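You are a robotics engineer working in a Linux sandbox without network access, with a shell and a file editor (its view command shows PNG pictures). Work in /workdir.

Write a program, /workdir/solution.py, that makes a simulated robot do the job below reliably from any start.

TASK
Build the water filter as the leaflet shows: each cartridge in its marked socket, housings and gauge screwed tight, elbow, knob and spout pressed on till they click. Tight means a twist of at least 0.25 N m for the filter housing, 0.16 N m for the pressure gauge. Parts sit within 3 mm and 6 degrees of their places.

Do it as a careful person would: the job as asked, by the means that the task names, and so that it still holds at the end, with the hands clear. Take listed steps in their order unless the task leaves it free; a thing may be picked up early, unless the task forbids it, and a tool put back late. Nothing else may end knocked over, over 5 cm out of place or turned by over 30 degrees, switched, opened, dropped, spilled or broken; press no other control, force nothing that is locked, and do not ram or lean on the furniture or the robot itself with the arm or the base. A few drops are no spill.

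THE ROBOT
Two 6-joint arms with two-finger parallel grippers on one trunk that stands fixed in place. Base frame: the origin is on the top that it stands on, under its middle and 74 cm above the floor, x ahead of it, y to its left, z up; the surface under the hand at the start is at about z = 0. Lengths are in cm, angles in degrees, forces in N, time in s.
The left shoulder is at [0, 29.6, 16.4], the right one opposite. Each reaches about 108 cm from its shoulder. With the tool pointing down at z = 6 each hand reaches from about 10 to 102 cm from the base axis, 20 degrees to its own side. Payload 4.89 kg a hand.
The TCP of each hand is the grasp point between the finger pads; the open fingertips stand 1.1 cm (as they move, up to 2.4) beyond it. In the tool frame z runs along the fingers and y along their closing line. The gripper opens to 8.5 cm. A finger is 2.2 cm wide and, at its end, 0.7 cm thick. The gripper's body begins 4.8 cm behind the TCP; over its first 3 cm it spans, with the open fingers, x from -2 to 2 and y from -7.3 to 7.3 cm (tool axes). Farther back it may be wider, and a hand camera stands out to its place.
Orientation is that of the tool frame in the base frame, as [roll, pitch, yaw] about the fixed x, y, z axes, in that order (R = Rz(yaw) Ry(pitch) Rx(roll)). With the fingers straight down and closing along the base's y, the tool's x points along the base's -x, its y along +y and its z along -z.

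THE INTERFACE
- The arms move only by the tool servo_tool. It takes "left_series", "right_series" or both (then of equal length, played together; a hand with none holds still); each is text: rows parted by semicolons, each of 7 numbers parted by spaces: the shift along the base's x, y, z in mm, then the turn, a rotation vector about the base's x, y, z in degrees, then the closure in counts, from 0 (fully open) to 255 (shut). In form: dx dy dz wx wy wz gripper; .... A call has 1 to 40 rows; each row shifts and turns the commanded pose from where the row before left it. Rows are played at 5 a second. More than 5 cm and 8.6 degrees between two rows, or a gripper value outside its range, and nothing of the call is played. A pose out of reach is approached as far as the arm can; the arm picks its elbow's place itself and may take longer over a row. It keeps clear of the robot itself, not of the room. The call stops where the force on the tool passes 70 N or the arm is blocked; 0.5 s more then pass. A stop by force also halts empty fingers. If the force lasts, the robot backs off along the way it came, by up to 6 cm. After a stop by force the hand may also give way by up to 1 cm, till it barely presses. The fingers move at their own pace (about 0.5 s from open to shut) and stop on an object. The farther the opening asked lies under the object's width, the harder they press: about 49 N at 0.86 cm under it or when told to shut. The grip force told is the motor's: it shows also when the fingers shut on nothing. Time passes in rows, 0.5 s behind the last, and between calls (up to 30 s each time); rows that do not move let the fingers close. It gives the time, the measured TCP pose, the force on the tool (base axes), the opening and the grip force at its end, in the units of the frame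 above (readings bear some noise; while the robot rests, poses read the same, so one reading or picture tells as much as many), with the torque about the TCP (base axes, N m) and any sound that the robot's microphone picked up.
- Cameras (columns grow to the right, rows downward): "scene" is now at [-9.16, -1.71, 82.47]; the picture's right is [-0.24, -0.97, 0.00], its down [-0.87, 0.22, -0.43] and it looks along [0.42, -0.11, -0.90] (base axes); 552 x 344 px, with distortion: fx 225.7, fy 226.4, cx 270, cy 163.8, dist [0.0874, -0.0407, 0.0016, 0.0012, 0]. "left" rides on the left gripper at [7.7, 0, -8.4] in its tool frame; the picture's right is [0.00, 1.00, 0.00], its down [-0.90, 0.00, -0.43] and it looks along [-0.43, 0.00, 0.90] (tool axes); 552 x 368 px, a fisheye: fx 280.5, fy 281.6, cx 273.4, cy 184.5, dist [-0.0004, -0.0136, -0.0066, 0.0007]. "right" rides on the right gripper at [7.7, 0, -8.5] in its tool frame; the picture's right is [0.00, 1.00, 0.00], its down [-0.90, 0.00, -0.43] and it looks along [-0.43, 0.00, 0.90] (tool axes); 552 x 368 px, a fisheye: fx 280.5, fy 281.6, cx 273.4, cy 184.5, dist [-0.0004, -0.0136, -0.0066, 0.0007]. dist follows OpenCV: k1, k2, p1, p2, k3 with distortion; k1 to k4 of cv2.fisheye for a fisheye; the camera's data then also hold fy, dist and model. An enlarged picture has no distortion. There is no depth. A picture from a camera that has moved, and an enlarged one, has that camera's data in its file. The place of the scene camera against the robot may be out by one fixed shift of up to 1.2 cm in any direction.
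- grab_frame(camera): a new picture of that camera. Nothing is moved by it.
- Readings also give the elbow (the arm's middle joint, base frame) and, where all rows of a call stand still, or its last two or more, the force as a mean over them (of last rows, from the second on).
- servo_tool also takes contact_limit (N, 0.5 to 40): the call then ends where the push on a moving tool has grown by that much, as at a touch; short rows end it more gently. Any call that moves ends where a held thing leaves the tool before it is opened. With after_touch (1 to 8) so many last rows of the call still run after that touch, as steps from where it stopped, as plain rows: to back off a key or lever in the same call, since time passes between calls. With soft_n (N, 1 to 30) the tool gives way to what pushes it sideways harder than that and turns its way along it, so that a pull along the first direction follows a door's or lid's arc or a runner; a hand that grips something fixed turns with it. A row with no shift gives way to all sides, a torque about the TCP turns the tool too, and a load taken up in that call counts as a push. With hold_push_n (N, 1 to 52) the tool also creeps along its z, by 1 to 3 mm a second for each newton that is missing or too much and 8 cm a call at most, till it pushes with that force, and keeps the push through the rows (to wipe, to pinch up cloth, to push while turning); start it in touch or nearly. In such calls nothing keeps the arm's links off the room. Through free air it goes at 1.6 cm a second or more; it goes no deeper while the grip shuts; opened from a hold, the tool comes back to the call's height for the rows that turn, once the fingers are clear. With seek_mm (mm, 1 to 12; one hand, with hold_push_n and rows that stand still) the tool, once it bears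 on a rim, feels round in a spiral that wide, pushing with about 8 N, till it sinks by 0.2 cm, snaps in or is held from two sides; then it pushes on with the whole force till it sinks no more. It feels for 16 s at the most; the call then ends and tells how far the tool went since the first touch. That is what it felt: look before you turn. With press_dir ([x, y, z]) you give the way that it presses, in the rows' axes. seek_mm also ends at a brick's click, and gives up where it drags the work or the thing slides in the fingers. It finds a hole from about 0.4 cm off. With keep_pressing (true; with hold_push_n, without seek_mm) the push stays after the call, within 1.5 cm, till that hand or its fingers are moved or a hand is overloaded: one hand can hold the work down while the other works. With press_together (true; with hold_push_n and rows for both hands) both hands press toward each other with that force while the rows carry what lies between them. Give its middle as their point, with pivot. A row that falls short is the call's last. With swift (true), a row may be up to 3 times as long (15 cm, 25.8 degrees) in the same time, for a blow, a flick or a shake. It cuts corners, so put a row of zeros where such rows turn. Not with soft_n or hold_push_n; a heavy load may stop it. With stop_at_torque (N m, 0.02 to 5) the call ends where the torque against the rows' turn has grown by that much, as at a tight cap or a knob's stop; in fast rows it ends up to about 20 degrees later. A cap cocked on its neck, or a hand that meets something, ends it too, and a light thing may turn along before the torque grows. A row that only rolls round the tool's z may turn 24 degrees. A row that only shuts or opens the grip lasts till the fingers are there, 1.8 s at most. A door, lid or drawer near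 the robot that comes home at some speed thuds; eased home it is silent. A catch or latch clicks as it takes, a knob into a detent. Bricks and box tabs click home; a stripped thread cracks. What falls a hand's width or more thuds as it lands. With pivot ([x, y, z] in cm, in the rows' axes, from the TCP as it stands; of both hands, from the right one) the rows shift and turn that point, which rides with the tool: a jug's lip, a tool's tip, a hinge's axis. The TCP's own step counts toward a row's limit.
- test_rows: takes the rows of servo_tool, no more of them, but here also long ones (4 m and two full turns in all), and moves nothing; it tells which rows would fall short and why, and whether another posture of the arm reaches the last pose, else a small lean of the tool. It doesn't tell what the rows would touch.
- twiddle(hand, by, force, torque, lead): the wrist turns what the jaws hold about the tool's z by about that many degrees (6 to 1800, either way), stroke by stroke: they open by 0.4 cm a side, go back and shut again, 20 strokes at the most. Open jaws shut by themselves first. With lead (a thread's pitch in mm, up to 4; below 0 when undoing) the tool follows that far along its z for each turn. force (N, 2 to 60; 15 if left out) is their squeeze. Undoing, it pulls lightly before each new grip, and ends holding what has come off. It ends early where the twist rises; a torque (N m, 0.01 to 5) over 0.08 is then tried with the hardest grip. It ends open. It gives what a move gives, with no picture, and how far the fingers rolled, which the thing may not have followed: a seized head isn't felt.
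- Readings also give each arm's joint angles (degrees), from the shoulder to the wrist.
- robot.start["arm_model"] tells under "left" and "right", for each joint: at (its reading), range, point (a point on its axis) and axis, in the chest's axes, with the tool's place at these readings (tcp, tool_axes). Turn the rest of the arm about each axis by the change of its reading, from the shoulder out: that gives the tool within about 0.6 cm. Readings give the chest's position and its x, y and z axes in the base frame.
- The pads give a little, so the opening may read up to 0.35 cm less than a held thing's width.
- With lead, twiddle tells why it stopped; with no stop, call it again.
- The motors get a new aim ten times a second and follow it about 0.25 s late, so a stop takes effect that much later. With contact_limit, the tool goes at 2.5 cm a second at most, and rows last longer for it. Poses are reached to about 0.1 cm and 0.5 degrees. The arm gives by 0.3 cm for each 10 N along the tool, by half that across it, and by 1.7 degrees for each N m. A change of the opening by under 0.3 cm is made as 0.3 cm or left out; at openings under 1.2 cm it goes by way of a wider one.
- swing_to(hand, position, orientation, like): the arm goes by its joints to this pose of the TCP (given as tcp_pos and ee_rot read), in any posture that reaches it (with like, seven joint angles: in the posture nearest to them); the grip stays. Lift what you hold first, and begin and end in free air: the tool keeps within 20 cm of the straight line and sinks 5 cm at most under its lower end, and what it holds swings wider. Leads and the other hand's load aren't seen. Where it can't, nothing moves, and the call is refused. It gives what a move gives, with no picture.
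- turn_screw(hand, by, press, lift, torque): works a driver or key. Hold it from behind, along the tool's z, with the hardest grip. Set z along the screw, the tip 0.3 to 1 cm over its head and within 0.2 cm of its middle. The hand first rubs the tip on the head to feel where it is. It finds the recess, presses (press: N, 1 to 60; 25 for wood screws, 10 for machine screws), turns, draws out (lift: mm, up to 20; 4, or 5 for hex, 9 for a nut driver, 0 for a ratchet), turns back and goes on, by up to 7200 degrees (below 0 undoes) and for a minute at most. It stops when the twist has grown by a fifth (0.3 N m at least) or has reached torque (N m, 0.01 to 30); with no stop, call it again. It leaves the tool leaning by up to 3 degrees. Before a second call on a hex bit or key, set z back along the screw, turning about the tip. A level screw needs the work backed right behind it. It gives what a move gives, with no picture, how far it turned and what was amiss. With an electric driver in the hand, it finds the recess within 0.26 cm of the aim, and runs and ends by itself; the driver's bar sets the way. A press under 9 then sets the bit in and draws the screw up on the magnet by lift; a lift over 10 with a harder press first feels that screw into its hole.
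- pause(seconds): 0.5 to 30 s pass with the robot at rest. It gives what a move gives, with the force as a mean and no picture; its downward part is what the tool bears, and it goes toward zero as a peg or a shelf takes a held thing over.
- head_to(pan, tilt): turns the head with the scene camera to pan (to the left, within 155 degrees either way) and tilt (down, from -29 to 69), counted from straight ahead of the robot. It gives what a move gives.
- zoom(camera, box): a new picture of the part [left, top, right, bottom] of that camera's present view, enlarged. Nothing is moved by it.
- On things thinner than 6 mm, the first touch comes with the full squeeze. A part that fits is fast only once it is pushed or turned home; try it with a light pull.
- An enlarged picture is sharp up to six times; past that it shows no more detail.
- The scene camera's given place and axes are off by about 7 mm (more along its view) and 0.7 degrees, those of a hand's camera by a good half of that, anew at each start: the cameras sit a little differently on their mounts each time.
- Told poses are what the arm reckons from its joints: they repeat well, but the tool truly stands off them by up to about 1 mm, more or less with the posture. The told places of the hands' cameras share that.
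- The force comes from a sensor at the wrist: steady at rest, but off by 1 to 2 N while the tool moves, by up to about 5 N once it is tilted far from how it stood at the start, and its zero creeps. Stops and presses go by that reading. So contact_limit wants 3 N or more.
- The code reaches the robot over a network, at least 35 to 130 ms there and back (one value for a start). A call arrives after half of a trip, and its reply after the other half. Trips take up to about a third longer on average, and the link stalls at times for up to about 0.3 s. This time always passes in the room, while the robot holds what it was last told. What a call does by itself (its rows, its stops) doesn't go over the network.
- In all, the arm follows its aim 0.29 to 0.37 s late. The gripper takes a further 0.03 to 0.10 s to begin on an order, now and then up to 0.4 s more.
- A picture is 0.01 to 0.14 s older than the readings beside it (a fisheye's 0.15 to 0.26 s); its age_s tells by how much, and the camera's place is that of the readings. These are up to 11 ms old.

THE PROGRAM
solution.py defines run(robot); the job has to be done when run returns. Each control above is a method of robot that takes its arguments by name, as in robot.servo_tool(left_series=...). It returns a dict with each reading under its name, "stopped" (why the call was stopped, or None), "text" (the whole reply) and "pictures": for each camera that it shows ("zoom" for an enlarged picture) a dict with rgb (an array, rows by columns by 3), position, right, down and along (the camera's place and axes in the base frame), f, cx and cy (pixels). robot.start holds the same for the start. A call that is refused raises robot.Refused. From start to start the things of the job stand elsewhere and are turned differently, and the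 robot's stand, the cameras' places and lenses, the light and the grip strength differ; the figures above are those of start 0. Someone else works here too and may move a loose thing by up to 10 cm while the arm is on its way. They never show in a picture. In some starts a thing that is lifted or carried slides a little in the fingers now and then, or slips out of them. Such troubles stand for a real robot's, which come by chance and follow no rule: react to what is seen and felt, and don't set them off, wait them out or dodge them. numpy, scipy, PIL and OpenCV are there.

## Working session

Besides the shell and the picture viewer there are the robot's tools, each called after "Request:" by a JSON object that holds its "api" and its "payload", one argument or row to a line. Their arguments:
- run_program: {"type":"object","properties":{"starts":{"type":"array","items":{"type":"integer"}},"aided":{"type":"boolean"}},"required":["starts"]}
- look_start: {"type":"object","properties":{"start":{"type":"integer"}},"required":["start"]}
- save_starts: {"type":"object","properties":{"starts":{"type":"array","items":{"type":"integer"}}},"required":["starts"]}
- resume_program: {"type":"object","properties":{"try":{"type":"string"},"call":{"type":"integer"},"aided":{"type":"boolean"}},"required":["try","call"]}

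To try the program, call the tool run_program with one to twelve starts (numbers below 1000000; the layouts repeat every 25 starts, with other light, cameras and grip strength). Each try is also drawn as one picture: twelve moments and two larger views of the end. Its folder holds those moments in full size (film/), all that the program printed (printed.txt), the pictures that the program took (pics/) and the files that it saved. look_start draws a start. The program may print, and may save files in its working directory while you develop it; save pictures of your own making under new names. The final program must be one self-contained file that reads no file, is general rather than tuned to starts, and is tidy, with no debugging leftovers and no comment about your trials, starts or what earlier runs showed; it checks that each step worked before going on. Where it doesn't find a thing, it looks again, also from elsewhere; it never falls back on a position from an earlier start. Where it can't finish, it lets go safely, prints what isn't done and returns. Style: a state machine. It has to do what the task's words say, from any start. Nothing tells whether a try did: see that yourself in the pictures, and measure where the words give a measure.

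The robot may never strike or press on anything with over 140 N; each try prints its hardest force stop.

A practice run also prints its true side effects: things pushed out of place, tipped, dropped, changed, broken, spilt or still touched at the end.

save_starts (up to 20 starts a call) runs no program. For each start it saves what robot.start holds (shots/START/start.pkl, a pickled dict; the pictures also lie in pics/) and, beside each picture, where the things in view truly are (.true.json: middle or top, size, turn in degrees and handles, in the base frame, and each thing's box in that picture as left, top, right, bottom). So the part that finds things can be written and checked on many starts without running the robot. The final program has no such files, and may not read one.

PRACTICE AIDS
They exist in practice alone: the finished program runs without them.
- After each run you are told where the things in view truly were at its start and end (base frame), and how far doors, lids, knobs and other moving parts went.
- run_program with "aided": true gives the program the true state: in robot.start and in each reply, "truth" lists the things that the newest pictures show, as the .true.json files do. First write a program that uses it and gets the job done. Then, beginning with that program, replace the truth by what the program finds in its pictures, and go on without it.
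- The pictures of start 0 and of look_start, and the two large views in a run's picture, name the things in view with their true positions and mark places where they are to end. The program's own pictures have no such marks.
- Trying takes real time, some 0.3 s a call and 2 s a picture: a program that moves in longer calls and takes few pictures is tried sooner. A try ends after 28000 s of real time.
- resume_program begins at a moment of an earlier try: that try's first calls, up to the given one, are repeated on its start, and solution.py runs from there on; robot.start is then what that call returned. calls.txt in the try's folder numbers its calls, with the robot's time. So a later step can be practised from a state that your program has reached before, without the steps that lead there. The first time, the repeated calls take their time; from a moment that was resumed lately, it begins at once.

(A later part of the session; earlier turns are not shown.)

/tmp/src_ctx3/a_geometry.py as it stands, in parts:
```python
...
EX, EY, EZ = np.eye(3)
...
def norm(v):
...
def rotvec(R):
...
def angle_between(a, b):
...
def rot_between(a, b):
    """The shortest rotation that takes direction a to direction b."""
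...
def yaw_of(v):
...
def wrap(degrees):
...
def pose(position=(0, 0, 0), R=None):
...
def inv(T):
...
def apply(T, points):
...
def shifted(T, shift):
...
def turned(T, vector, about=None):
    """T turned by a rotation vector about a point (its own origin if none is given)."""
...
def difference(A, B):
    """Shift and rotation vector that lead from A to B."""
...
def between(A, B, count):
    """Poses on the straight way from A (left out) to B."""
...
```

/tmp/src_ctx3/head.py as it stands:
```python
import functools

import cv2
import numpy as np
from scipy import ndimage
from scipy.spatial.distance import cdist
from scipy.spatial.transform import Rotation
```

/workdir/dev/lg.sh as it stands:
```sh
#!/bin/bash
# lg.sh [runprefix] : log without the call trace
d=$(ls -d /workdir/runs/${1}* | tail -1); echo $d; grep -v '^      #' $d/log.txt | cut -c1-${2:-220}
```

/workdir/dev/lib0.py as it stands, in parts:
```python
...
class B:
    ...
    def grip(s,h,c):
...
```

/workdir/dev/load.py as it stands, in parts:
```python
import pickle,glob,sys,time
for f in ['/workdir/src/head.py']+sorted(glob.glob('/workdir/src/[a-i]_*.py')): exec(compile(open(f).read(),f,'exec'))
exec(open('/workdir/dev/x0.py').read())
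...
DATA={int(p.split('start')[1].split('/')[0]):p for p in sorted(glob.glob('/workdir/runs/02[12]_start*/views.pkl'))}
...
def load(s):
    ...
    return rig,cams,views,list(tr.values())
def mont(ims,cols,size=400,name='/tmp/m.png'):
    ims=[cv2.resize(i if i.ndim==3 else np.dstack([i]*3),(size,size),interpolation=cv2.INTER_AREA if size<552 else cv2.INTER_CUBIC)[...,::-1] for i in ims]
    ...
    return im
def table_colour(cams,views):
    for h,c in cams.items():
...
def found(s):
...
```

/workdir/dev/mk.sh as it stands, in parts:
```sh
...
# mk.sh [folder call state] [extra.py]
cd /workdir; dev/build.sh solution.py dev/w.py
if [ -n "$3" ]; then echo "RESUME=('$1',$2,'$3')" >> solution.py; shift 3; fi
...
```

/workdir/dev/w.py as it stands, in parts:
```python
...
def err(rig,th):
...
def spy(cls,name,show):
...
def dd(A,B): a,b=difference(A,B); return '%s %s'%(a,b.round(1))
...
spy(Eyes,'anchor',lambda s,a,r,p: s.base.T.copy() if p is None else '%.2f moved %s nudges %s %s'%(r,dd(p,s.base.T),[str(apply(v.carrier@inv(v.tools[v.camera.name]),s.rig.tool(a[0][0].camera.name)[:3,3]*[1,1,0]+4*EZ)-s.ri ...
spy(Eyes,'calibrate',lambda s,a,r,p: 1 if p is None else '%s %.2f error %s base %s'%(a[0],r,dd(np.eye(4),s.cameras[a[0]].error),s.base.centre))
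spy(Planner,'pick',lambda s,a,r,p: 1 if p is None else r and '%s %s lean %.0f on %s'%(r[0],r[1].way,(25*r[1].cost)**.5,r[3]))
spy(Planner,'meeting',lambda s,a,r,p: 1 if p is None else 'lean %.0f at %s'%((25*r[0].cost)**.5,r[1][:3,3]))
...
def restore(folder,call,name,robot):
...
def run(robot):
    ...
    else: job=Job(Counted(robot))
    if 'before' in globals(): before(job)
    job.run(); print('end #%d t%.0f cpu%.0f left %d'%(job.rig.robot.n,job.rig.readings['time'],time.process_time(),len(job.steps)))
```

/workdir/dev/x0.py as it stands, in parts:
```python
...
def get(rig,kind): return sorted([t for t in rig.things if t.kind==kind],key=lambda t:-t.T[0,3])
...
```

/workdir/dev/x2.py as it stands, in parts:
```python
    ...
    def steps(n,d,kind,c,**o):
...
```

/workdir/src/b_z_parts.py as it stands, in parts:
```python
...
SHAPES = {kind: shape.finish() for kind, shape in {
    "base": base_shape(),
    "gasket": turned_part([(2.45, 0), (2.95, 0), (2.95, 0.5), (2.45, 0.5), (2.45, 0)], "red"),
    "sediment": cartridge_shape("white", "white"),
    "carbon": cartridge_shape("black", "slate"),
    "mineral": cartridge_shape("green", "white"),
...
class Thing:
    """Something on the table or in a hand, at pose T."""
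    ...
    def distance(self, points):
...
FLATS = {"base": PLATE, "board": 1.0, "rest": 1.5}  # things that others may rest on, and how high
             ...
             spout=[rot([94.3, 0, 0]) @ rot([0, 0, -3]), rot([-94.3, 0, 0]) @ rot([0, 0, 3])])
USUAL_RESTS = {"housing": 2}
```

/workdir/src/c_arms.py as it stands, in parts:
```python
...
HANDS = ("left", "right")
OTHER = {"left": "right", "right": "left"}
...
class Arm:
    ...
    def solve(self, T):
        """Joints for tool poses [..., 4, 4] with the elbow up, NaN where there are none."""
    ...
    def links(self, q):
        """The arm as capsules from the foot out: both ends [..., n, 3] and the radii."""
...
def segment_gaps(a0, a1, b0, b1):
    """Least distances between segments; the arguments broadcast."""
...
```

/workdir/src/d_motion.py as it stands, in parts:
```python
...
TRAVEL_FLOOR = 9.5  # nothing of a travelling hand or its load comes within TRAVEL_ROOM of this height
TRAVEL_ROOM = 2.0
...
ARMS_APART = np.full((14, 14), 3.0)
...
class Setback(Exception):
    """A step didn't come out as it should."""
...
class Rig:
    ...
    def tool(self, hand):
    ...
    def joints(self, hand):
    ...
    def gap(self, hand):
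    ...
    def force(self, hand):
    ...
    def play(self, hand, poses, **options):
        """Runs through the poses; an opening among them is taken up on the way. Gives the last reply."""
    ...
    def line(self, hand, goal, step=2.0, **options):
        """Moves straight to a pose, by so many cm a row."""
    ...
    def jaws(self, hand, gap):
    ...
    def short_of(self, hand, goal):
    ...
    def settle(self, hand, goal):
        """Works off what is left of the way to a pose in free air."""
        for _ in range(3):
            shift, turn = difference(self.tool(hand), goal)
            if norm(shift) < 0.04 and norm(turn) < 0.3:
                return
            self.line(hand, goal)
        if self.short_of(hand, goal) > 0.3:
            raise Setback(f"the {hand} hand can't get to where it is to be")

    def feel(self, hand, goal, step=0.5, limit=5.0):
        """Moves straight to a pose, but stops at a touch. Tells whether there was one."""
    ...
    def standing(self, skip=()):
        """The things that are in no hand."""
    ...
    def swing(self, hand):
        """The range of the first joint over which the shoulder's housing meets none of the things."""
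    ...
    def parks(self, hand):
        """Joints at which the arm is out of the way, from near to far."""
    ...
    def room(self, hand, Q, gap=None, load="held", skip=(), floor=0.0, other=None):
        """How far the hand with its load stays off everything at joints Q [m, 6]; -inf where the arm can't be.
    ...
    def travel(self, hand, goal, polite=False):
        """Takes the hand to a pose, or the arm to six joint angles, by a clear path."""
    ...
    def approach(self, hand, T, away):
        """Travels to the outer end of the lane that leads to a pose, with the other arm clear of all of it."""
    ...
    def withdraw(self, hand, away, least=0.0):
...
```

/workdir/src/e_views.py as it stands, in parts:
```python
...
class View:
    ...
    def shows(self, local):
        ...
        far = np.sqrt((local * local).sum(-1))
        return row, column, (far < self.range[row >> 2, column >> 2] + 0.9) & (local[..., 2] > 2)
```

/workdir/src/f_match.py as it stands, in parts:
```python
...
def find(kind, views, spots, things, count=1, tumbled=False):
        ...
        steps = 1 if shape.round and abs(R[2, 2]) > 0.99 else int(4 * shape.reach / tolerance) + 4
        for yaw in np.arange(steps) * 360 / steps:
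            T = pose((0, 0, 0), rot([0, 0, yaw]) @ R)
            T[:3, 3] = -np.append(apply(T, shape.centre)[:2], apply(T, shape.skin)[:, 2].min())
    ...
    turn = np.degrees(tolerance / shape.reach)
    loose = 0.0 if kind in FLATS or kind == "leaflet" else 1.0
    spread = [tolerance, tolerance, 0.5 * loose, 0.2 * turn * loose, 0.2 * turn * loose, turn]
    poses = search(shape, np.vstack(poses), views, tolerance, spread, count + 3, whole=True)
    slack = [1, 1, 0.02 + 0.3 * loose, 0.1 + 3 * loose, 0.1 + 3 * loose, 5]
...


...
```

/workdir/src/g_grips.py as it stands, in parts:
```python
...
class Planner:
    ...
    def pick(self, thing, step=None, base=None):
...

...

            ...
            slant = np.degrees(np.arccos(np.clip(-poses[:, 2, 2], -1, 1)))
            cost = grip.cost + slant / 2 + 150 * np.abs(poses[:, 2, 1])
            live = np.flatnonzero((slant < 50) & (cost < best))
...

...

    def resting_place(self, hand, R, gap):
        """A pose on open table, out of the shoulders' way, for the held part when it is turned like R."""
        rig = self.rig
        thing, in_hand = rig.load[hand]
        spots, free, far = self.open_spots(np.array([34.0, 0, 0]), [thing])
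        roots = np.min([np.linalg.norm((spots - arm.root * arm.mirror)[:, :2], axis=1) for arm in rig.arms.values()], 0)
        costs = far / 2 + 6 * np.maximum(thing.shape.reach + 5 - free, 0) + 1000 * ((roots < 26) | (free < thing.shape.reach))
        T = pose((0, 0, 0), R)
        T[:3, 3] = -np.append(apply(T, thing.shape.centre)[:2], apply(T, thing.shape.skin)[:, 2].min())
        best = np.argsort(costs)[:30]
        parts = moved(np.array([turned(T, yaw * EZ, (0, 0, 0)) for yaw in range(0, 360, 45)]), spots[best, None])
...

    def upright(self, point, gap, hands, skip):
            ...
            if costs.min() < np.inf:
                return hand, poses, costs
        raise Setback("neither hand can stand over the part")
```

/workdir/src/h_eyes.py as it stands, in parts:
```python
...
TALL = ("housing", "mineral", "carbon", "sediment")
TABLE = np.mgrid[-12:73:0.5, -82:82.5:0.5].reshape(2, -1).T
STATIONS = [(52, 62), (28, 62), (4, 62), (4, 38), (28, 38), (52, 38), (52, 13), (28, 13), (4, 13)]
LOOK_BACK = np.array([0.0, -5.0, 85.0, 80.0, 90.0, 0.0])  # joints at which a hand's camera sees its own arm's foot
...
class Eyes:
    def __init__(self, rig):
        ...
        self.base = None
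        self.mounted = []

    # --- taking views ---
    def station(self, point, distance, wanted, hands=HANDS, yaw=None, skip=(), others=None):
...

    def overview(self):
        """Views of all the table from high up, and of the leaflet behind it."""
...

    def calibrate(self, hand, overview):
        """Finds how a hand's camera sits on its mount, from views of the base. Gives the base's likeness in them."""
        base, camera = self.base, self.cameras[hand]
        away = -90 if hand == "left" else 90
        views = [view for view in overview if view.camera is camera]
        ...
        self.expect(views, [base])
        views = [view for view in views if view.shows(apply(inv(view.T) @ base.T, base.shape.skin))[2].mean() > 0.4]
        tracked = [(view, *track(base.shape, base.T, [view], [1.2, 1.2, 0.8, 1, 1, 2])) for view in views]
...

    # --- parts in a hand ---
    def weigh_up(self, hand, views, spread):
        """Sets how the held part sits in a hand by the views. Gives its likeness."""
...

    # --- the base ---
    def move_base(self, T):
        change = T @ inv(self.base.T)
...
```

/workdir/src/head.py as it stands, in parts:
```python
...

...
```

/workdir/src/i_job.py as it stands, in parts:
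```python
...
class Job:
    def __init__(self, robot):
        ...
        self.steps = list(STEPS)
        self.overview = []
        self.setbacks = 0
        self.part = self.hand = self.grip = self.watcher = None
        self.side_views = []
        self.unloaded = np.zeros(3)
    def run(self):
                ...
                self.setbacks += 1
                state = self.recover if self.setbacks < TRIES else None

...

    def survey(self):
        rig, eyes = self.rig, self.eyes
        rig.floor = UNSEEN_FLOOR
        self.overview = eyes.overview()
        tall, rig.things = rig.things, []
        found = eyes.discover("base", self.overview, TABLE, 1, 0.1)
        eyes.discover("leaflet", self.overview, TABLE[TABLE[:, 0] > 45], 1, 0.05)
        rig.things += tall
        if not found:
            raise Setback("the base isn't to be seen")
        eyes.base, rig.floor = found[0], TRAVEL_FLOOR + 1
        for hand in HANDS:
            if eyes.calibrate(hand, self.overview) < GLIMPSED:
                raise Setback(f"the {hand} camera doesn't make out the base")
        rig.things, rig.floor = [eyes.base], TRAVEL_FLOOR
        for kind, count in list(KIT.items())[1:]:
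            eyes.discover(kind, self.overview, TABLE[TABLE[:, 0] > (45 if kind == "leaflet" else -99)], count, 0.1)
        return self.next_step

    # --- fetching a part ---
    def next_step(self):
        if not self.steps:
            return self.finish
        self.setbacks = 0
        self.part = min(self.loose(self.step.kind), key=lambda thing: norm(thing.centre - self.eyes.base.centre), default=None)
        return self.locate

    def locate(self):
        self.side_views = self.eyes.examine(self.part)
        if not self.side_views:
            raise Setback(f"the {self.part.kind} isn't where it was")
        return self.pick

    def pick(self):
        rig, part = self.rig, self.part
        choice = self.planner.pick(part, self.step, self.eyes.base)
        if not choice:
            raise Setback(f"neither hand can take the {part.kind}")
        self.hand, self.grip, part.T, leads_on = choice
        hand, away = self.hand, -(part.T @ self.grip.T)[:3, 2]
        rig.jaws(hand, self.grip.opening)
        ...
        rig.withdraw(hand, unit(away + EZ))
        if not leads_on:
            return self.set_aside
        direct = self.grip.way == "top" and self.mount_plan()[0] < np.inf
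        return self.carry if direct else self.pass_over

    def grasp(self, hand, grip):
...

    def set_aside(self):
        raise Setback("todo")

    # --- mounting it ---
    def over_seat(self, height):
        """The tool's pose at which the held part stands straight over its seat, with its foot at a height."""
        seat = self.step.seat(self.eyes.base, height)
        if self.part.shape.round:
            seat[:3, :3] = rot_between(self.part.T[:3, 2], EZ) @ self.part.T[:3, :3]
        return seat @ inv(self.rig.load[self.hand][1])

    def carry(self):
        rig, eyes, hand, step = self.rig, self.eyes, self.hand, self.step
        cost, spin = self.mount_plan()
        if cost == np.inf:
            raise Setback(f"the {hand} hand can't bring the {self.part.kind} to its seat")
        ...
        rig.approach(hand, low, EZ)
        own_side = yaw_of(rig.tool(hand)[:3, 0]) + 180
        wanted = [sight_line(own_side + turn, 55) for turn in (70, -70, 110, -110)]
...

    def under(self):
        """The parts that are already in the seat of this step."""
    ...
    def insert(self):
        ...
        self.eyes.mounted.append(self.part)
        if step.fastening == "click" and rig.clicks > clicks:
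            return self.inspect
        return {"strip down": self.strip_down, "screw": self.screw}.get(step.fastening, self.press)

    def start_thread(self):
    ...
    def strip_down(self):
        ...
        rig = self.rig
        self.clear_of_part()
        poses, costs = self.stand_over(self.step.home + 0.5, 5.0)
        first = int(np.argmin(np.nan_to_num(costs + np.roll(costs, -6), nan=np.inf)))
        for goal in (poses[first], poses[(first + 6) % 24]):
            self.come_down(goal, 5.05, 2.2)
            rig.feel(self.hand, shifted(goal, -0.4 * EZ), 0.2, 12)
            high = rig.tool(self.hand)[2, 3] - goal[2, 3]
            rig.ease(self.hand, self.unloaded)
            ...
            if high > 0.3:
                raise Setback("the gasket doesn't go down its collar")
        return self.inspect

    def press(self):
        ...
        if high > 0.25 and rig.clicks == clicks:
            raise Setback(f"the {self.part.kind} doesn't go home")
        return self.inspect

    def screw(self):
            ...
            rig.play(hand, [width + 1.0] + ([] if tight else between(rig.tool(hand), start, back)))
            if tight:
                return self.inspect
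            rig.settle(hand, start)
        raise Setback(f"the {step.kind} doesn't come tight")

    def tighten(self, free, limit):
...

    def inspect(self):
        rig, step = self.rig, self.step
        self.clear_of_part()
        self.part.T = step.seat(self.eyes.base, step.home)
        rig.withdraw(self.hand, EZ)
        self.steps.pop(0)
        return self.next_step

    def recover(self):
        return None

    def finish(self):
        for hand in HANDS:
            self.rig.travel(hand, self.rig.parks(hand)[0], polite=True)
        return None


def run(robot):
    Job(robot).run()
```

```bash
cd /workdir && python3 - <<'E'
def sub(p,a,b):
    s=open(p).read(); assert s.count(a)==1,(p,a,s.count(a)); open(p,'w').write(s.replace(a,b))
M='src/d_motion.py'; F='src/f_match.py'; G='src/g_grips.py'; H='src/h_eyes.py'; J='src/i_job.py'
sub(M,'''        """Works off what is left of the way to a pose in free air."""
        for _ in range(3):
            shift, turn = difference(self.tool(hand), goal)
            if norm(shift) < 0.04 and norm(turn) < 0.3:
                return
            self.line(hand, goal)
''','''        """Works off what is left of the way to a pose in free air. The arm ignores tiny steps, so it hops there."""
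        for _ in range(3):
            shift, turn = difference(self.tool(hand), goal)
            if norm(shift) < 0.04 and norm(turn) < 0.3:
                return
            self.play(hand, between(self.tool(hand), shifted(goal, 0.3 * EZ), int(max(norm(shift), norm(turn) / 6)) + 1) + [goal])
''')
sub(F,'''        for yaw in np.arange(steps) * 360 / steps:
            T = pose''','''        for yaw in FACING.get(kind, np.arange(steps) * 360 / steps):
            T = pose''')
sub(F,'''    loose = 0.0 if kind in FLATS or kind == "leaflet" else 1.0
    spread = [tolerance, tolerance, 0.5 * loose, 0.2 * turn * loose, 0.2 * turn * loose, turn]
''','''    loose = 0.0 if kind in FLATS or kind in FACING else 3.0 if tumbled else 1.0
    spread = [tolerance, tolerance, 0.5 * loose ** 0.5, 0.25 * turn * loose, 0.25 * turn * loose, turn]
''')
sub('src/b_z_parts.py','USUAL_RESTS = {"housing": 2}\n','USUAL_RESTS = {"housing": 2}\nFACING = {"leaflet": range(-120, -59, 4)}  # the leaflet stands behind the work and faces the robot\n')
sub(G,'cost = grip.cost + slant / 2 + 150 * np.abs(poses[:, 2, 1])','cost = grip.cost + slant / 2 + 150 * np.abs(poses[:, 2, 1]) + self.rig.short_of(hand, thing.T) / 8')
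E
cat > /tmp/lf.py <<'E'
exec(open('/workdir/dev/load.py').read())
for s in DATA:
    rig,cams,views,tr,things=found(s); V=[v for v in views if v.tag=='survey']
    th=[t for t in things if t.kind=='base']
    for v in V: v.expect(th)
    t0=time.time(); c=find('leaflet',V,TABLE[(TABLE[:,0]>50)&(np.abs(TABLE[:,1])<40)],th,1); T=[t for t in tr if 'leaflet' in t['name']][0]
    print(s,T['centre'],T['yaw'],['%.2f %s %.0f'%(a,(apply(b,SHAPES['leaflet'].centre)-T['centre'])[:2].round(1),wrap(yaw_of(b[:3,0])-T['yaw'])) for a,b in c],'%.0f'%(time.time()-t0),flush=True)
E
export OMP_NUM_THREADS=1 OPENBLAS_NUM_THREADS=1; python3 /tmp/lf.py
```

```text
0 [67.7, -19.6, 13.3] -89.0 ['0.45 [-0.1  0. ] 0', '0.32 [-18.5  -1.4] -0', '0.28 [ 0.1 -6.5] -2', '0.19 [  0.2 -15.1] 1'] 2
1 [66.2, 19.3, 13.3] -98.0 ['0.40 [0.5 0.2] 1', '0.31 [-1.  -5.4] 1', '0.30 [0.3 4.4] -1', '0.29 [-1.5 -8.7] 1'] 2
12 [66.3, -15.3, 13.3] -90.0 ['0.54 [0. 0.] -0', '0.31 [ 0.1 -3.7] -0', '0.31 [3.6 0.9] 13', '0.30 [ 0.  -8.9] -0'] 2
13 [67.2, -14.6, 13.3] -98.0 ['0.42 [0.  0.1] 1', '0.32 [-0.9 -8.2] -1', '0.28 [0.5 4.3] 0', '0.28 [1.1 8.3] 0'] 2
14 [60.0, -8.7, 13.3] -86.0 ['0.45 [0.3 0.1] -1', '0.28 [-0.4  4.1] -0', '0.26 [12.   5.1] 5', '0.24 [ 0.8 -8.8] 0'] 2
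18 [63.0, -8.5, 13.3] -83.0 ['0.43 [ 0.7 -0.1] 0', '0.30 [ 1. -8.] -1', '0.30 [3.9 1.3] 12', '0.27 [ 6.3 -1.1] -0'] 2
20 [68.1, -3.3, 13.3] -81.0 ['0.52 [ 0.3 -0.1] -1', '0.35 [ 1.  -4.1] 2', '0.33 [ 1.  -6.1] -1', '0.33 [-0.5  4.3] -2'] 2
21 [67.8, -7.0, 13.3] -89.0 ['0.44 [ 0.7 -0.1] 0', '0.33 [-0.1 -5.9] 0', '0.29 [-0.3  8.1] 1', '0.28 [-0.1  4.3] -1'] 2
3 [63.1, -5.5, 13.3] -80.0 ['0.42 [-0.   0.1] -0', '0.33 [  6.1 -18.6] 10', '0.32 [  4.5 -14. ] 8', '0.28 [ 1.8 -8.5] 5'] 2
7 [56.9, 8.6, 13.3] -90.0 ['0.41 [ 0.6 -0. ] -2', '0.33 [0.  3.7] -0', '0.30 [-4.2 -0.5] -21', '0.27 [-0.1 -9.1] -0'] 2
9 [64.7, 4.5, 13.3] -71.0 ['0.47 [0.1 0.1] -0', '0.33 [ 3.6 -7.8] 3', '0.32 [ 0.9 -2.3] -0', '0.31 [  4.8 -11.1] 3'] 2
```

```bash
cd /workdir && python3 - <<'E'
def sub(p,a,b):
    s=open(p).read(); assert s.count(a)==1,(p,a,s.count(a)); open(p,'w').write(s.replace(a,b))
def span(p,a,b,new):
    s=open(p).read(); i=s.index(a); j=s.index(b,i) if b else len(s); open(p,'w').write(s[:i]+new+s[j:])
M='src/d_motion.py'; F='src/f_match.py'; G='src/g_grips.py'; H='src/h_eyes.py'; J='src/i_job.py'; V='src/e_views.py'
sub(V,'''        return row, column, (far < self.range[row >> 2, column >> 2] + 0.9) & (local[..., 2] > 2)
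''','''        return row, column, (far < self.range[row >> 2, column >> 2] + 0.9) & (local[..., 2] > 2)

    def share(self, thing):
        """How much of a thing is in plain view."""
        return self.shows(apply(inv(self.T) @ thing.T, thing.shape.skin))[2].mean()
''')
sub(H,'''views = [view for view in views if view.shows(apply(inv(view.T) @ base.T, base.shape.skin))[2].mean() > 0.4]''','''views = [view for view in views if view.share(base) > 0.4]''')
sub(H,'''        self.mounted = []
''','''        self.mounted = []
        self.lost = []  # where things were last known that have gone from there
''')
span(H,'    def overview(self):','    def calibrate(','''    def overview(self, wanted=-EZ):
        """Views of all the table from high up, and of the leaflet behind it."""
        rig, views = self.rig, []
        for hand, side in (("left", 1), ("right", -1)):
            rig.travel(OTHER[hand], rig.parks(OTHER[hand])[1], polite=True)
            for x, y in STATIONS:
                views += self.look(np.array([x, side * y, 0.0]), 48, 50, wanted, (hand, OTHER[hand]))
            views += self.look(np.array([60, side * 10, 8.0]), 80, 55, sight_line(0, 40), (hand,), yaw=180)
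        for camera in self.cameras.values():
            camera.learn_table([view for view in views if view.camera is camera])
        return views

    def discover(self, kind, views, spots, count, least, searching=False):
        """Adds up to so many things of a kind that show in the views, and gives them with their likeness.

        In a search they may lie in any way, and each must bear a close look."""
        things, found = self.rig.things, []
        self.expect(views)
        for score, T in find(kind, views, spots, self.rig.standing(), count, searching):
            thing, skin = Thing(kind, T), apply(T, SHAPES[kind].skin)
            if score > least and len(found) < count and all((other.distance(skin) < -0.3).mean() < 0.1 for other in things):
                things.append(thing)
                if searching and kind not in FURNITURE and not self.examine(thing):
                    things.remove(thing)
                else:
                    found.append((score, thing))
        return found

''')
sub(H,'''TABLE = np.mgrid[-12:73:0.5, -82:82.5:0.5].reshape(2, -1).T
''','''FURNITURE = ("base", "leaflet", "board", "rest")
TABLE = np.mgrid[-12:73:0.5, -82:82.5:0.5].reshape(2, -1).T
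BACK = TABLE[(TABLE[:, 0] > 50) & (np.abs(TABLE[:, 1]) < 40)]
''')
sub(H,'''    # --- parts in a hand ---
''','''    # --- things that have gone ---
    def missing(self):
        kinds = [thing.kind for thing in self.rig.things]
        return {kind: count - kinds.count(kind) for kind, count in KIT.items() if kinds.count(kind) < count}

    def forget(self, thing):
        self.lost.append(thing.centre * [1, 1, 0])
        for things in (self.rig.things, self.mounted):
            if thing in things:
                things.remove(thing)

    def take_stock(self, views):
        """Forgets the loose things that should be in plain view but don't show."""
        for thing in self.rig.standing([self.base, *self.mounted]):
            near = showing(views, thing.centre, 0.0)
            self.expect(near, [thing])
            plain = [view for view in near if view.share(thing) > 0.8 and thing.kind != "leaflet"]
            if plain and likeness(thing.shape, thing.T[None], plain, 0.4)[0] < 0.2:
                self.forget(thing)

    def sweeps(self):
        """Ever wider looks for what has gone: the views of each, and the spots to search in them."""
        for point in self.lost:
            yield self.look(point, 40, 40, -EZ), around(point, 20)
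        for point in self.lost:
            views = [view for side in (0, 120, 240) for view in self.look(point, 46, 40, sight_line(side, 36))]
            yield views, around(point, 28)
        for wanted in (-EZ, all_round(36)):
            yield self.overview(wanted), TABLE

    # --- parts in a hand ---
''')
s=open(H).read()
s+='''
    def refind_base(self):
        """Looks for the base where it was and round there, from one side after another. Tells whether it shows."""
        base = self.base
        for wanted in (-EZ, sight_line(0, 36), sight_line(120, 36), sight_line(240, 36)):
            views = self.look(base.centre, 52, 44, wanted, skip=[base, *self.mounted])
            if views and self.anchor(views, 0.9) > SEEN:
                return True
            self.expect(views, [base, *self.mounted])
            for _, T in find("base", views, around(base.centre, 14), [], 1):
                former = base.T
                self.move_base(T)
                if angle_between(former[:3, 0], T[:3, 0]) < 60 and self.anchor(views, 0.9) > GLIMPSED + 0.1:
                    return True
                self.move_base(former)
        return False
'''
open(H,'w').write(s)

sub(J,'''        self.overview = []
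        self.setbacks = 0
''','''        self.setbacks = 0
        self.fast = False  # whether the part of this step was felt or heard to be fast
''')
sub(J,'state = self.recover if self.setbacks < TRIES else None','state = self.recover if self.setbacks < TRIES else self.give_up')
span(J,'    def survey(self):','    def pick(self):','''    def survey(self):
        rig, eyes = self.rig, self.eyes
        views = eyes.overview(all_round(24) if self.setbacks else -EZ)
        tall, rig.things = [thing for thing in rig.things if thing.kind in TALL], []
        found = eyes.discover("base", views, TABLE, 1, 0.1)
        eyes.discover("leaflet", views, BACK, 1, 0.0)
        rig.things += tall
        if not found:
            raise Setback("the base isn't to be seen")
        base, rig.floor = found[0][1], TRAVEL_FLOOR + 1
        for hand in HANDS:
            if eyes.calibrate(hand, base, views) < GLIMPSED:
                raise Setback(f"the {hand} camera doesn't make out the base")
        eyes.base, rig.things, rig.floor = base, [base], TRAVEL_FLOOR
        found = eyes.discover("leaflet", views, BACK, 1, 0.0)
        for kind, count in eyes.missing().items():
            found += eyes.discover(kind, views, TABLE, count, 0.1)
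        for score, thing in found:
            if score < SEEN and thing.kind not in FURNITURE and not eyes.examine(thing):
                eyes.forget(thing)
        return self.next_step

    def search(self):
        """Looks for all that isn't accounted for: round where it was, then all over the table."""
        eyes = self.eyes
        for views, spots in eyes.sweeps():
            eyes.take_stock(views)
            for kind, count in eyes.missing().items():
                eyes.discover(kind, views, spots, count, 0.4 if kind in FURNITURE else 0.2, searching=True)
            if not eyes.missing():
                break
        eyes.lost.clear()
        if not self.loose(self.step.kind):
            print(f"no {self.step.kind} is to be found")
            return self.give_up
        return self.next_step

    # --- fetching a part ---
    def next_step(self):
        self.part, self.fast = None, False
        if not self.steps:
            return self.finish
        if self.eyes.lost or not self.loose(self.step.kind):
            return self.search
        self.part = min(self.loose(self.step.kind), key=lambda thing: norm(thing.centre - self.eyes.base.centre))
        return self.locate

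    def locate(self):
        self.side_views = self.eyes.examine(self.part)
        if not self.side_views:
            raise Setback(f"the {self.part.kind} isn't where it was")
        return self.pick

''')
sub(H,'def calibrate(self, hand, overview):','def calibrate(self, hand, base, overview):')
sub(H,'''        base, camera = self.base, self.cameras[hand]
        away''','''        camera = self.cameras[hand]
        away''')
sub(J,'''        if not leads_on:
            return self.set_aside
        direct = self.grip.way == "top" and self.mount_plan()[0] < np.inf
        return self.carry if direct else self.pass_over
''','''        return self.onward() if leads_on else self.set_aside

    def onward(self):
        return self.carry if self.grip.way == "top" and self.mount_plan()[0] < np.inf else self.pass_over
''')
span(J,'    def set_aside(self):','    # --- mounting it','''    def set_aside(self):
        """Puts the part down on open table, to be taken afresh."""
        rig, hand, part = self.rig, self.hand, self.part
        place = self.planner.resting_place(hand, self.grip.opening)
        goal = place @ inv(rig.load[hand][1])
        rig.approach(hand, shifted(goal, 0.5 * EZ), EZ)
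        self.unloaded = rig.force(hand)
        if not rig.feel(hand, shifted(goal, 1.5 * EZ)):
            rig.feel(hand, shifted(goal, -1.5 * EZ), 0.2, 3.5)
        self.let_go()
        part.T = rested(part.kind, part.T, [])
        rig.withdraw(hand, -rig.tool(hand)[:3, 2], 4.0)
        return self.next_step

''')
span(G,'    def resting_place(','        spots, free, far = self.open_spots(np.array([34.0','''    def resting_place(self, hand, gap):
        """A pose in which the held part rests on open table, out of the shoulders' way."""
        rig = self.rig
        thing, in_hand = rig.load[hand]
''')
span(G,'        T = pose((0, 0, 0), R)','        best = np.argsort(costs)[:30]','''        T = rested(thing.kind, turned(thing.T, rotvec(rot_between(rig.tool(hand)[:3, 2], -EZ))), [])
        T[:2, 3] -= apply(T, thing.shape.centre)[:2]
''')
span(J,'        own_side = yaw_of(','    def under(self):','''        self.watch([rig.joints(hand), rig.arms[hand].solve(low)])
        return self.aim

    def watch(self, others):
        """Brings the free hand's camera to where it sees the seat from the side, clear of the working arm's postures."""
        eyes, step = self.eyes, self.step
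        own_side = yaw_of(self.rig.tool(self.hand)[:3, 0]) + 180
        wanted = [sight_line(own_side + turn, 55) for turn in (70, -70, 110, -110)]
        port = step.seat(eyes.base, step.rim + 0.5)[:3, 3]
        self.watcher = eyes.station(port, 24, wanted, (OTHER[self.hand],), skip=[eyes.base, *self.under()], others=others)

''')
sub(J,'''        if step.fastening == "click" and rig.clicks > clicks:
            return self.inspect
        return {"strip down": self.strip_down, "screw": self.screw}.get(step.fastening, self.press)
''','''        self.clear_of_part()
        self.fast = step.fastening == "click" and rig.clicks > clicks
        return self.inspect if self.fast else self.fastening()

    def fastening(self):
        return {"strip down": self.strip_down, "screw": self.screw}.get(self.step.fastening, self.press)
''')
s=open(J).read()
s=s.replace('''        rig = self.rig
        self.clear_of_part()
        poses''','''        rig = self.rig
        poses''').replace('''        self.clear_of_part()
        poses, costs''','''        poses, costs''')
s=s.replace('''                raise Setback("the gasket doesn't go down its collar")
''','''                raise Setback("the gasket doesn't go down its collar")
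        self.fast = True
''').replace('''doesn't go home")
''','''doesn't go home")
        self.fast = True
''').replace('''            if tight:
                return self.inspect
''','''            if tight:
                self.fast = True
                self.clear_of_part()
                return self.inspect
''')
open(J,'w').write(s)
span(J,'    def inspect(self):','def run(robot)','''    def inspect(self):
        """Looks how the part sits in its place."""
        rig, eyes, step, part = self.rig, self.eyes, self.step, self.part
        rig.withdraw(self.hand, EZ)
        self.watch([rig.joints(self.hand)])
        part.T = step.seat(eyes.base, step.home)
        views = self.seat_views()
        if eyes.anchor(views, 0.5) < GLIMPSED:
            raise Setback("the base isn't where it was")
        score, shift, turn = eyes.seating(part, views)
        if score < GLIMPSED or norm(shift[:2]) > 0.35:
            eyes.forget(part)
            raise Setback(f"the {part.kind} isn't in its seat")
        if not self.fast:
            return self.fastening()
        if shift[2] > 0.3 or norm(turn) > 5:
            self.fast = False
            raise Setback(f"the {part.kind} doesn't sit right")
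        self.steps.pop(0)
        self.setbacks = 0
        return self.next_step

    # --- when something has gone wrong ---
    def free(self, hand):
        """Gets a hand out into free air; it lets go of a part that is stuck."""
        rig = self.rig
        if rig.load[hand] and abs(rig.gap(hand) - self.grip.width) > 0.4:
            rig.load[hand] = None
        if rig.room(hand, rig.joints(hand), floor=rig.floor)[0] > TRAVEL_ROOM:
            return
        if rig.load[hand] and rig.feel(hand, shifted(rig.tool(hand), 2 * EZ), 0.3, 8):
            self.let_go()
        if not rig.load[hand]:
            rig.jaws(hand, rig.gap(hand) + 1.0)
            rig.withdraw(hand, -rig.tool(hand)[:3, 2])
        rig.withdraw(hand, EZ)

    def recover(self):
        """Frees the hands, looks how things stand and takes up the step again from there."""
        rig, eyes, part = self.rig, self.eyes, self.part
        for hand in sorted(HANDS, key=lambda hand: bool(rig.load[hand])):
            self.free(hand)
        if not eyes.base:
            return self.survey
        held = any(rig.load.values())
        at_seat = part in rig.things and norm((part.T - self.step.seat(eyes.base, 0))[:2, 3]) < 1
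        if part in rig.things and not held and not at_seat:
            eyes.forget(part)
        if (held or at_seat) and not eyes.refind_base():
            raise Setback("the base isn't to be seen")
        if held:
            return self.onward() if self.setbacks % 3 else self.set_aside
        if at_seat and part not in eyes.mounted:
            eyes.mounted.append(part)
        return self.inspect if at_seat else self.next_step

    def give_up(self):
        """Puts down what is held, clears the hands away and tells what is left undone."""
        for action in (*[functools.partial(self.free, hand) for hand in HANDS], self.set_aside, self.finish):
            try:
                if action != self.set_aside or any(self.rig.load.values()):
                    action()
            except (Setback, self.rig.robot.Refused) as trouble:
                print("setback:", trouble)
        print("not done:", ", ".join(step.kind for step in self.steps))
        return None

    def finish(self):
        for hand in HANDS:
            self.rig.travel(hand, self.rig.parks(hand)[0], polite=True)
        return None


''')
sub(H,'''    # --- the base ---
''','''    # --- the base and what is on it ---
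    def seating(self, part, views):
        """The likeness of a mounted part in the views, and by what shift and turn it is out of its place."""
        self.expect(views, [part])
        score, T = track(part.shape, part.T, views, [0.3, 0.3, 0.5, 3, 3, 5])
        return score, *difference(part.T, T)

''')
W='dev/w.py'
sub(W,"spy(Planner,'pick'","""spy(Eyes,'seating',lambda s,a,r,p: 1 if p is None else '%s %.2f views %d off %s %s %s'%(a[0].kind,r[0],len(a[1]),r[1],r[2].round(1),err(s.rig,a[0])))
spy(Eyes,'forget',lambda s,a,r,p: 1 if p is None else '%s %s %s'%(a[0].kind,a[0].centre,err(s.rig,a[0])))
spy(Planner,'pick'""")
sub(W,"dd(np.eye(4),s.cameras[a[0]].error),s.base.centre))","dd(np.eye(4),s.cameras[a[0]].error),a[1].centre))")
sub(W,"    if 'before' in globals()","    for o,k,v in ((job,'fast',False),(job.eyes,'lost',[])): o.__dict__.setdefault(k,v)\n    if 'before' in globals()")
E
dev/mk.sh 024 145 recover; ls runs/024*/state*; tail -3 runs/024*/calls.txt; ls runs/024*/view* | wc -l
```

```text
built
runs/024_start13/state_110_insert.pkl
runs/024_start13/state_112_strip_down.pkl
runs/024_start13/state_130_inspect.pkl
runs/024_start13/state_132_locate.pkl
runs/024_start13/state_132_next_step.pkl
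runs/024_start13/state_134_pick.pkl
runs/024_start13/state_145_failed.pkl
runs/024_start13/state_145_recover.pkl
runs/024_start13/state_85_pick.pkl
runs/024_start13/state_96_carry.pkl
runs/024_start13/state_98_aim.pkl
143 385.1 s servo_tool
144 386.8 s servo_tool
145 388.4 s servo_tool
28
```

Request:
{"api": "resume_program", "payload": {
  "try": "024_start13",
  "call": 145,
  "aided": true
}}

```text
start 13: the program ran to its end; ended at 749 s after 177 calls; force stops 0; side effects: none; picture: runs/026_start13/film.png
truly, at the start (base frame, cm): filter base middle [35.9, -4.1, 2.7], turned -90.0 degrees; rubber gasket middle [33.8, 33.5, 1.8], turned -99.0 degrees; sediment cartridge middle [47.0, 8.6, 5.0], turned -65.0 degrees; rubber gasket middle [32.4, 25.1, 1.8], turned -99.0 degrees; carbon cartridge middle [23.0, 21.0, 5.0], turned 150.0 degrees; rubber gasket middle [31.0, 16.7, 1.8], turned -99.0 degrees; mineral cartridge middle [47.2, -13.4, 5.0], turned -80.0 degrees; mesh strainer middle [19.7, -12.3, 1.3], turned -30.0 degrees; filter housing middle [40.9, -28.1, 2.9], turned -20.0 degrees; filter housing middle [40.2, -43.1, 2.9], turned -137.0 degrees; inlet elbow middle [31.3, -34.4, 0.9], turned -80.0 degrees; pressure gauge middle [22.1, -4.8, 1.5], turned -22.0 degrees; tap knob middle [43.5, -55.2, 1.4], turned 19.0 degrees; swan-neck spout middle [24.4, -24.4, 1.5], turned -33.0 degrees; water filter leaflet middle [67.2, -14.6, 13.3], turned -98.0 degrees; gasket rest middle [32.4, 25.1, 0.8], turned -99.0 degrees
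truly, at the end (base frame, cm): filter base middle [35.9, -4.1, 2.7], turned -90.0 degrees; rubber gasket middle [38.8, -12.6, 3.4], turned -2.0 degrees; sediment cartridge middle [38.7, 4.3, 8.0], turned -165.0 degrees; rubber gasket middle [38.7, -4.2, 3.3], turned -103.0 degrees; carbon cartridge middle [16.1, 12.2, 5.0], turned -165.0 degrees; rubber gasket middle [38.7, 4.3, 3.3], turned 11.0 degrees; mineral cartridge middle [47.2, -13.4, 5.0], turned -80.0 degrees; mesh strainer middle [19.7, -12.3, 1.3], turned -30.0 degrees; filter housing middle [40.9, -28.1, 2.9], turned -20.0 degrees; filter housing middle [9.5, -29.2, 2.9], turned -179.0 degrees; filter housing middle [40.2, -43.1, 2.9], turned -137.0 degrees; inlet elbow middle [31.3, -34.4, 0.9], turned -80.0 degrees; pressure gauge middle [22.1, -4.8, 1.5], turned -22.0 degrees; tap knob middle [43.5, -55.2, 1.4], turned 19.0 degrees; swan-neck spout middle [24.4, -24.4, 1.5], turned -33.0 degrees
  in pick #311
setback: the left arm finds no way
  in recover #316
setback: the base isn't to be seen
  in recover #316
setback: the base isn't to be seen
  in recover #316
setback: the base isn't to be seen
  in recover #316
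setback: the base isn't to be seen
  in recover #316
setback: the base isn't to be seen
  in recover #316
setback: the base isn't to be seen
  in recover #316
setback: the base isn't to be seen
not done: carbon, mineral, housing, housing, housing, strainer, elbow, gauge, knob, spout
end #322 t749 cpu190 left 10
```

```bash
cd /workdir; dev/lg.sh 026 200 | grep -v "^NEXT\|^LOCATE" | tail -150
```

```text
/workdir/runs/026_start13
RECOVER #145 t388 cpu1 gasket
    forget #148 gasket [32.37 25.15 11.5 ] err [-0.13  0.55  9.7 ]
SEARCH #148 t392 cpu1 gasket
    find gasket ['0.49 [32.4 24.6  1.9]', '0.40 [33.6 33.6  1.6]', '0.13 [33.7 29.   3.6]', '0.13 [34.  28.3  1. ]'] 0s
    follow #153 gasket 0.61 views 1 at [32.33 24.63  1.75] moved [-0.13  0.01 -0.16] [3.  2.5 0.1] err [-0.17  0.03 -0.05]
    follow #154 gasket 0.60 views 1 at [32.29 24.63  1.75] moved [-0.04 -0.   -0.  ] [ 0.  -0.1 -0.1] err [-0.21  0.03 -0.05]
PICK #154 t407 cpu3 gasket
    pick #154 left top lean 0 on True
    follow #158 gasket 0.63 views 1 at [32.47 24.71  1.75] moved [0.19 0.08 0.  ] [-0.   0.1 -0.8] err [-0.03  0.11 -0.05]
    follow #158 gasket 0.67 views 2 at [32.37 24.63  1.75] moved [-0.1  -0.08 -0.  ] [-0.1 -0.2 -7. ] err [-0.13  0.03 -0.05]
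CARRY #164 t429 cpu4 gasket
AIM #166 t439 cpu6 gasket
    anchor #168 0.67 moved [0.06 0.15 0.  ] [ 0.  -0.   0.2] nudges ['[0.02 0.04 0.02]', '[-0.01 -0.04 -0.01]'] err [-0.06  0.08 -0.07]
    weigh_up #168 0.51 views 2 in-hand change [ 0.09 -0.04 -0.09] [ 1.3 -1.3  0. ] foot [38.59 -4.09 12.62] err [-0.1   0.11  0.07]
    anchor #175 0.69 moved [-0.04 -0.06  0.  ] [ 0. -0.  0.] nudges ['[ 0.02 -0.02  0.02]', '[ 0.01  0.   -0.03]'] err [-0.1   0.02 -0.06]
    weigh_up #175 0.61 views 2 in-hand change [-0.03  0.08 -0.05] [-2.7  1.2 -0.1] foot [38.72 -4.08  5.6 ] err [-0.09  0.02  0.05]
    anchor #181 0.71 moved [-0.    0.02  0.  ] [ 0.  -0.  -0.2] nudges ['[ 0.01 -0.01  0.02]', '[ 0.01  0.01 -0.03]'] err [-0.1   0.04 -0.06]
    weigh_up #181 0.60 views 2 in-hand change [0.02 0.03 0.03] [-0.8 -0.6  0. ] foot [38.61 -4.16  5.48] err [0.01 0.05 0.03]
INSERT #183 t456 cpu9 gasket
STRIP_DOWN #186 t461 cpu9 gasket
INSPECT #200 t482 cpu9 gasket
    anchor #205 0.66 moved [-0.04 -0.12  0.  ] [ 0.   0.  -0.3] nudges ['[-0.  0.  0.]', '[ 0.1   0.03 -0.48]'] err [-0.14 -0.08 -0.05]
    seating #205 gasket 0.56 views 2 off [ 0.03  0.09 -0.02] [-0.9  1.8  0. ] err [-0.14  0.   -0.05]
    follow #207 gasket 0.61 views 1 at [33.67 33.39  1.75] moved [-0.05 -0.   -0.31] [-1.6  2.6 -0.7] err [-0.23 -0.01 -0.05]
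PICK #207 t501 cpu11 gasket
    pick #207 left top lean 0 on True
    follow #211 gasket 0.60 views 1 at [33.81 33.49  1.75] moved [0.14 0.1  0.  ] [-0.   0.1  3.8] err [-0.09  0.09 -0.05]
    follow #211 gasket 0.61 views 2 at [33.69 33.38  1.73] moved [-0.12 -0.11 -0.03] [-0.  -0.2 -1. ] err [-0.21 -0.02 -0.07]
CARRY #217 t521 cpu13 gasket
AIM #220 t534 cpu13 gasket
    anchor #222 0.61 moved [-0.05  0.04 -0.  ] [ 0.  -0.   0.6] nudges ['[ 0.04 -0.01 -0.01]', '[-0.07  0.05  0.01]'] err [-0.19 -0.04 -0.06]
    weigh_up #222 0.54 views 2 in-hand change [ 0.09 -0.03 -0.24] [2.5 0.6 0. ] foot [ 38.45 -12.6   12.7 ] err [-0.15  0.01  0.05]
    anchor #227 0.61 moved [ 0.09 -0.02 -0.  ] [ 0.  -0.  -0.3] nudges ['[ 0.14 -0.    0.01]', '[-0.03  0.04  0.  ]'] err [-0.1  -0.05 -0.06]
    weigh_up #227 0.61 views 2 in-hand change [-0.06  0.01  0.01] [-1.3  0.7  0. ] foot [ 38.58 -12.53   5.46] err [-0.12 -0.04  0.11]
INSERT #228 t543 cpu15 gasket
STRIP_DOWN #231 t548 cpu15 gasket
INSPECT #248 t577 cpu15 gasket
    anchor #253 0.70 moved [ 0.05  0.1  -0.  ] [ 0.  -0.  -0.2] nudges ['[-0.  0.  0.]', '[-0.04  0.01 -0.23]'] err [-0.05  0.05 -0.06]
    seating #253 gasket 0.52 views 2 off [ 0.19 -0.1   0.13] [1.1 1.6 0. ] err [-0.21  0.13 -0.16]
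    follow #255 sediment 0.71 views 1 at [46.81  8.43  5.01] moved [-0.3  -0.29  0.  ] [-0.5  0.3 22.3] err [-0.19 -0.17  0.01]
PICK #255 t596 cpu17 sediment
    pick #255 right top lean 0 on True
    follow #259 sediment 0.70 views 1 at [46.92  8.38  5.39] moved [ 0.11 -0.    0.38] [ 0.5  0.  -0. ] err [-0.08 -0.22  0.39]
    follow #259 sediment 0.68 views 2 at [46.88  8.44  5.03] moved [-0.01  0.01 -0.36] [-0.6 -0.5 -0.6] err [-0.12 -0.16  0.03]
CARRY #265 t617 cpu18 sediment
AIM #267 t624 cpu19 sediment
    anchor #269 0.64 moved [-0.1  -0.04 -0.  ] [ 0.  -0.   0.2] nudges ['[-0.    0.01 -0.02]', '[0.03 0.03 0.11]'] err [-0.15  0.01 -0.06]
    weigh_up #269 0.61 views 2 in-hand change [-0.11 -0.02  0.03] [-0.4  0.2 -0. ] foot [38.77  4.25 12.42] err [-0.03 -0.1   0.02]
    anchor #274 0.74 moved [-0.01 -0.01 -0.  ] [-0. -0.  0.] nudges ['[-0.01  0.02 -0.01]', '[0.04 0.03 0.1 ]'] err [-0.16 -0.   -0.07]
    weigh_up #274 0.49 views 2 in-hand change [ 0.06  0.01 -0.07] [ 0.   0.1 -0. ] foot [38.5   4.35  5.57] err [-0.08 -0.04  0.07]
INSERT #275 t633 cpu21 sediment
PRESS #284 t648 cpu21 sediment
INSPECT #295 t662 cpu21 sediment
    anchor #299 0.69 moved [ 0.02 -0.02 -0.  ] [-0. -0. -0.] nudges ['[-0.01  0.   -0.06]', '[0.07 0.05 0.1 ]'] err [-0.14 -0.03 -0.07]
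    seating #299 sediment 0.46 views 2 off [ 0.1  -0.15  0.04] [-0.7  0.   0. ] err [-0.11 -0.04 -0.02]
    follow #301 carbon 0.65 views 1 at [22.8  21.09  5.02] moved [-0.18  0.18 -0.44] [  0.5   0.6 -16. ] err [-0.2   0.09  0.02]
PICK #301 t668 cpu23 carbon
    pick #301 right top lean 0 on True
    follow #306 carbon 0.59 views 1 at [22.94 20.92  5.01] moved [ 0.18 -0.17 -0.01] [ 0.1 -0.5 21.8] err [-0.06 -0.08  0.01]
    follow #306 carbon 0.55 views 2 at [22.8  21.    4.97] moved [-0.2   0.1  -0.04] [ 0.2  0.6 -1.3] err [-0.2  -0.   -0.03]
  !! NoWay('the left arm finds no way') [('pick', 1842), ('withdraw', 892), ('make_way', 850), ('travel', 870)]
RECOVER #311 t688 cpu29 carbon
    find base [] 0s
    find base [] 0s
    find base [] 0s
    find base [] 0s
  !! Setback("the base isn't to be seen") [('recover', 2153)]
RECOVER #316 t699 cpu51 carbon
    find base [] 0s
    find base [] 0s
    find base [] 0s
    find base [] 0s
  !! Setback("the base isn't to be seen") [('recover', 2153)]
RECOVER #316 t699 cpu76 carbon
    find base [] 0s
    find base [] 0s
    find base [] 0s
    find base [] 0s
  !! Setback("the base isn't to be seen") [('recover', 2153)]
RECOVER #316 t699 cpu99 carbon
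    find base [] 0s
    find base [] 0s
    find base [] 0s
    find base [] 0s
  !! Setback("the base isn't to be seen") [('recover', 2153)]
RECOVER #316 t699 cpu120 carbon
    find base [] 0s
    find base [] 0s
    find base [] 0s
    find base [] 0s
  !! Setback("the base isn't to be seen") [('recover', 2153)]
RECOVER #316 t699 cpu144 carbon
    find base [] 0s
    find base [] 0s
    find base [] 0s
    find base [] 0s
  !! Setback("the base isn't to be seen") [('recover', 2153)]
RECOVER #316 t699 cpu167 carbon
    find base [] 0s
    find base [] 0s
    find base [] 0s
    find base [] 0s
  !! Setback("the base isn't to be seen") [('recover', 2153)]
GIVE_UP #316 t699 cpu190 carbon
SET_ASIDE #316 t699 cpu190 carbon
FINISH #321 t742 cpu190 carbon
```

```bash
cd /workdir && cat > dev/off.py <<'E'
import sys,glob
for f in ['/workdir/src/head.py']+sorted(glob.glob('/workdir/src/[a-i]_*.py'))+['/workdir/dev/w.py']: exec(compile(open(f).read(),f,'exec'))
LOG=sys.stdout
class Fake:
    n=0; Refused=KeyError
    def __init__(s): s.start=pickle.load(open('/workdir/shots/13/start.pkl','rb'))
def snapshot(*a): pass
def J(folder,call,name): return restore(folder,call,name,Fake())
src=open('/workdir/dev/load.py').read(); exec(src[src.index('def mont'):src.index('def table_colour')])
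E
sed -n '/^PICK #301/,/^RECOVER #316/p' runs/026*/log.txt | grep "      #" | cut -c1-170; grep "#300 " runs/026*/log.txt | cut -c1-150
cat > /tmp/d.py <<'E'
exec(open('/workdir/dev/off.py').read())
j=J('026',311,'failed'); rig=j.rig
for h in HANDS: print(h,rig.joints(h),rig.room(h,rig.joints(h)),rig.swing(h))
print([rig.room('left',p) for p in rig.parks('left')])
q=rig.joints('left'); a,b,r=rig.arms['left'].links(q); c,d,_=rig.arms['right'].links(rig.joints('right'))
G=segment_gaps(a[:,None],b[:,None],c,d)-r[:,None]-r-ARMS_APART; print(np.unravel_index(G.argmin(),G.shape),G.min())
E
python3 /tmp/d.py
```

```text
      #302 r n1 [38.56, 4.32, 17.85] [179.9, 0.1, 149.8] F [-0.5, 0.1, -0.1] T [0.01, -0.07, -0.04] g 5.24 0.0 
      #303 l n23 [34.13, 80.08, 37.95] [179.9, 0.1, -109.9] F [0.4, -0.1, -0.3] T [0.06, 0.09, 0.01] g 5.0 0.2 
      #304 r n7 [22.86, 20.95, 14.87] [179.9, -0.5, 158.6] F [-0.5, -0.3, 0.9] T [0.04, -0.1, -0.01] g 5.24 0.1 
      #305 r n1 contac=5.0 [22.82, 21.06, 14.85] [-180.0, -0.4, 158.6] F [-0.6, -0.1, 1.3] T [0.02, -0.09, -0.01] g 5.24 0.1 
      #307 r n4 [22.91, 20.98, 13.34] [-180.0, -0.5, 179.1] F [-0.9, -0.4, 1.0] T [0.07, -0.13, 0.0] g 5.24 0.1 
      #308 r n7 contac=4 [22.82, 20.98, 10.88] [179.6, -0.3, 179.4] F [-1.0, -0.3, 0.0] T [0.06, -0.14, -0.02] g 5.24 0.1 
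      #309 r n11 contac=3.5 [22.83, 20.99, 9.78] [179.6, -0.3, 178.9] F [-0.1, -0.9, 0.9] T [0.16, -0.03, 0.01] g 5.24 0.1 
      #310 r n1 [22.84, 21.0, 9.81] [179.8, -0.7, 178.9] F [0.0, -0.7, 1.2] T [0.15, -0.06, -0.01] g 3.65 55.4 
      #311 r n5 [22.81, 20.93, 11.75] [179.8, -0.8, 178.9] F [-0.4, -0.8, -1.7] T [0.12, -0.07, -0.03] g 3.65 55.3 
      #312 l n1 [34.16, 80.04, 37.95] [179.8, 0.1, -110.0] F [0.1, -0.3, -0.3] T [0.08, 0.05, 0.0] g 5.99 0.0 
      #313 l n1 [34.16, 80.04, 37.95] [179.8, 0.1, -110.0] F [0.2, -0.3, -0.3] T [0.07, 0.05, 0.0] g 5.99 0.1 
      #314 l n1 [34.16, 80.04, 37.95] [179.8, 0.1, -110.0] F [0.2, -0.2, -0.4] T [0.05, 0.05, 0.0] g 5.99 0.1 
      #315 r n7 contac=8 [22.79, 20.97, 13.73] [179.8, -0.8, 178.9] F [0.0, -0.7, -0.8] T [0.1, -0.01, -0.03] g 3.65 55.0 
      #316 r n7 [22.83, 20.95, 22.81] [179.8, -0.8, 178.9] F [-0.7, 0.1, -0.7] T [-0.01, -0.09, -0.03] g 3.65 55.6 
      #300 l n6 [27.97, 23.45, 19.18] [-159.0, 15.2, 95.8] F [-0.1, -0.9, 0.4] T [0.16, 0.01, -0.06] g 5.0 0.1 
left [-69.9  -5.   90.   85.2  90.2   0.1] [-inf] (-180, 180)
right [ 62.9  26.8  91.2 117.8  89.2  63.9] [-inf] (-180, 180)
[array([-inf]), array([35.82]), array([35.82])]
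(np.int64(2), np.int64(12)) -0.7489805320975922
```

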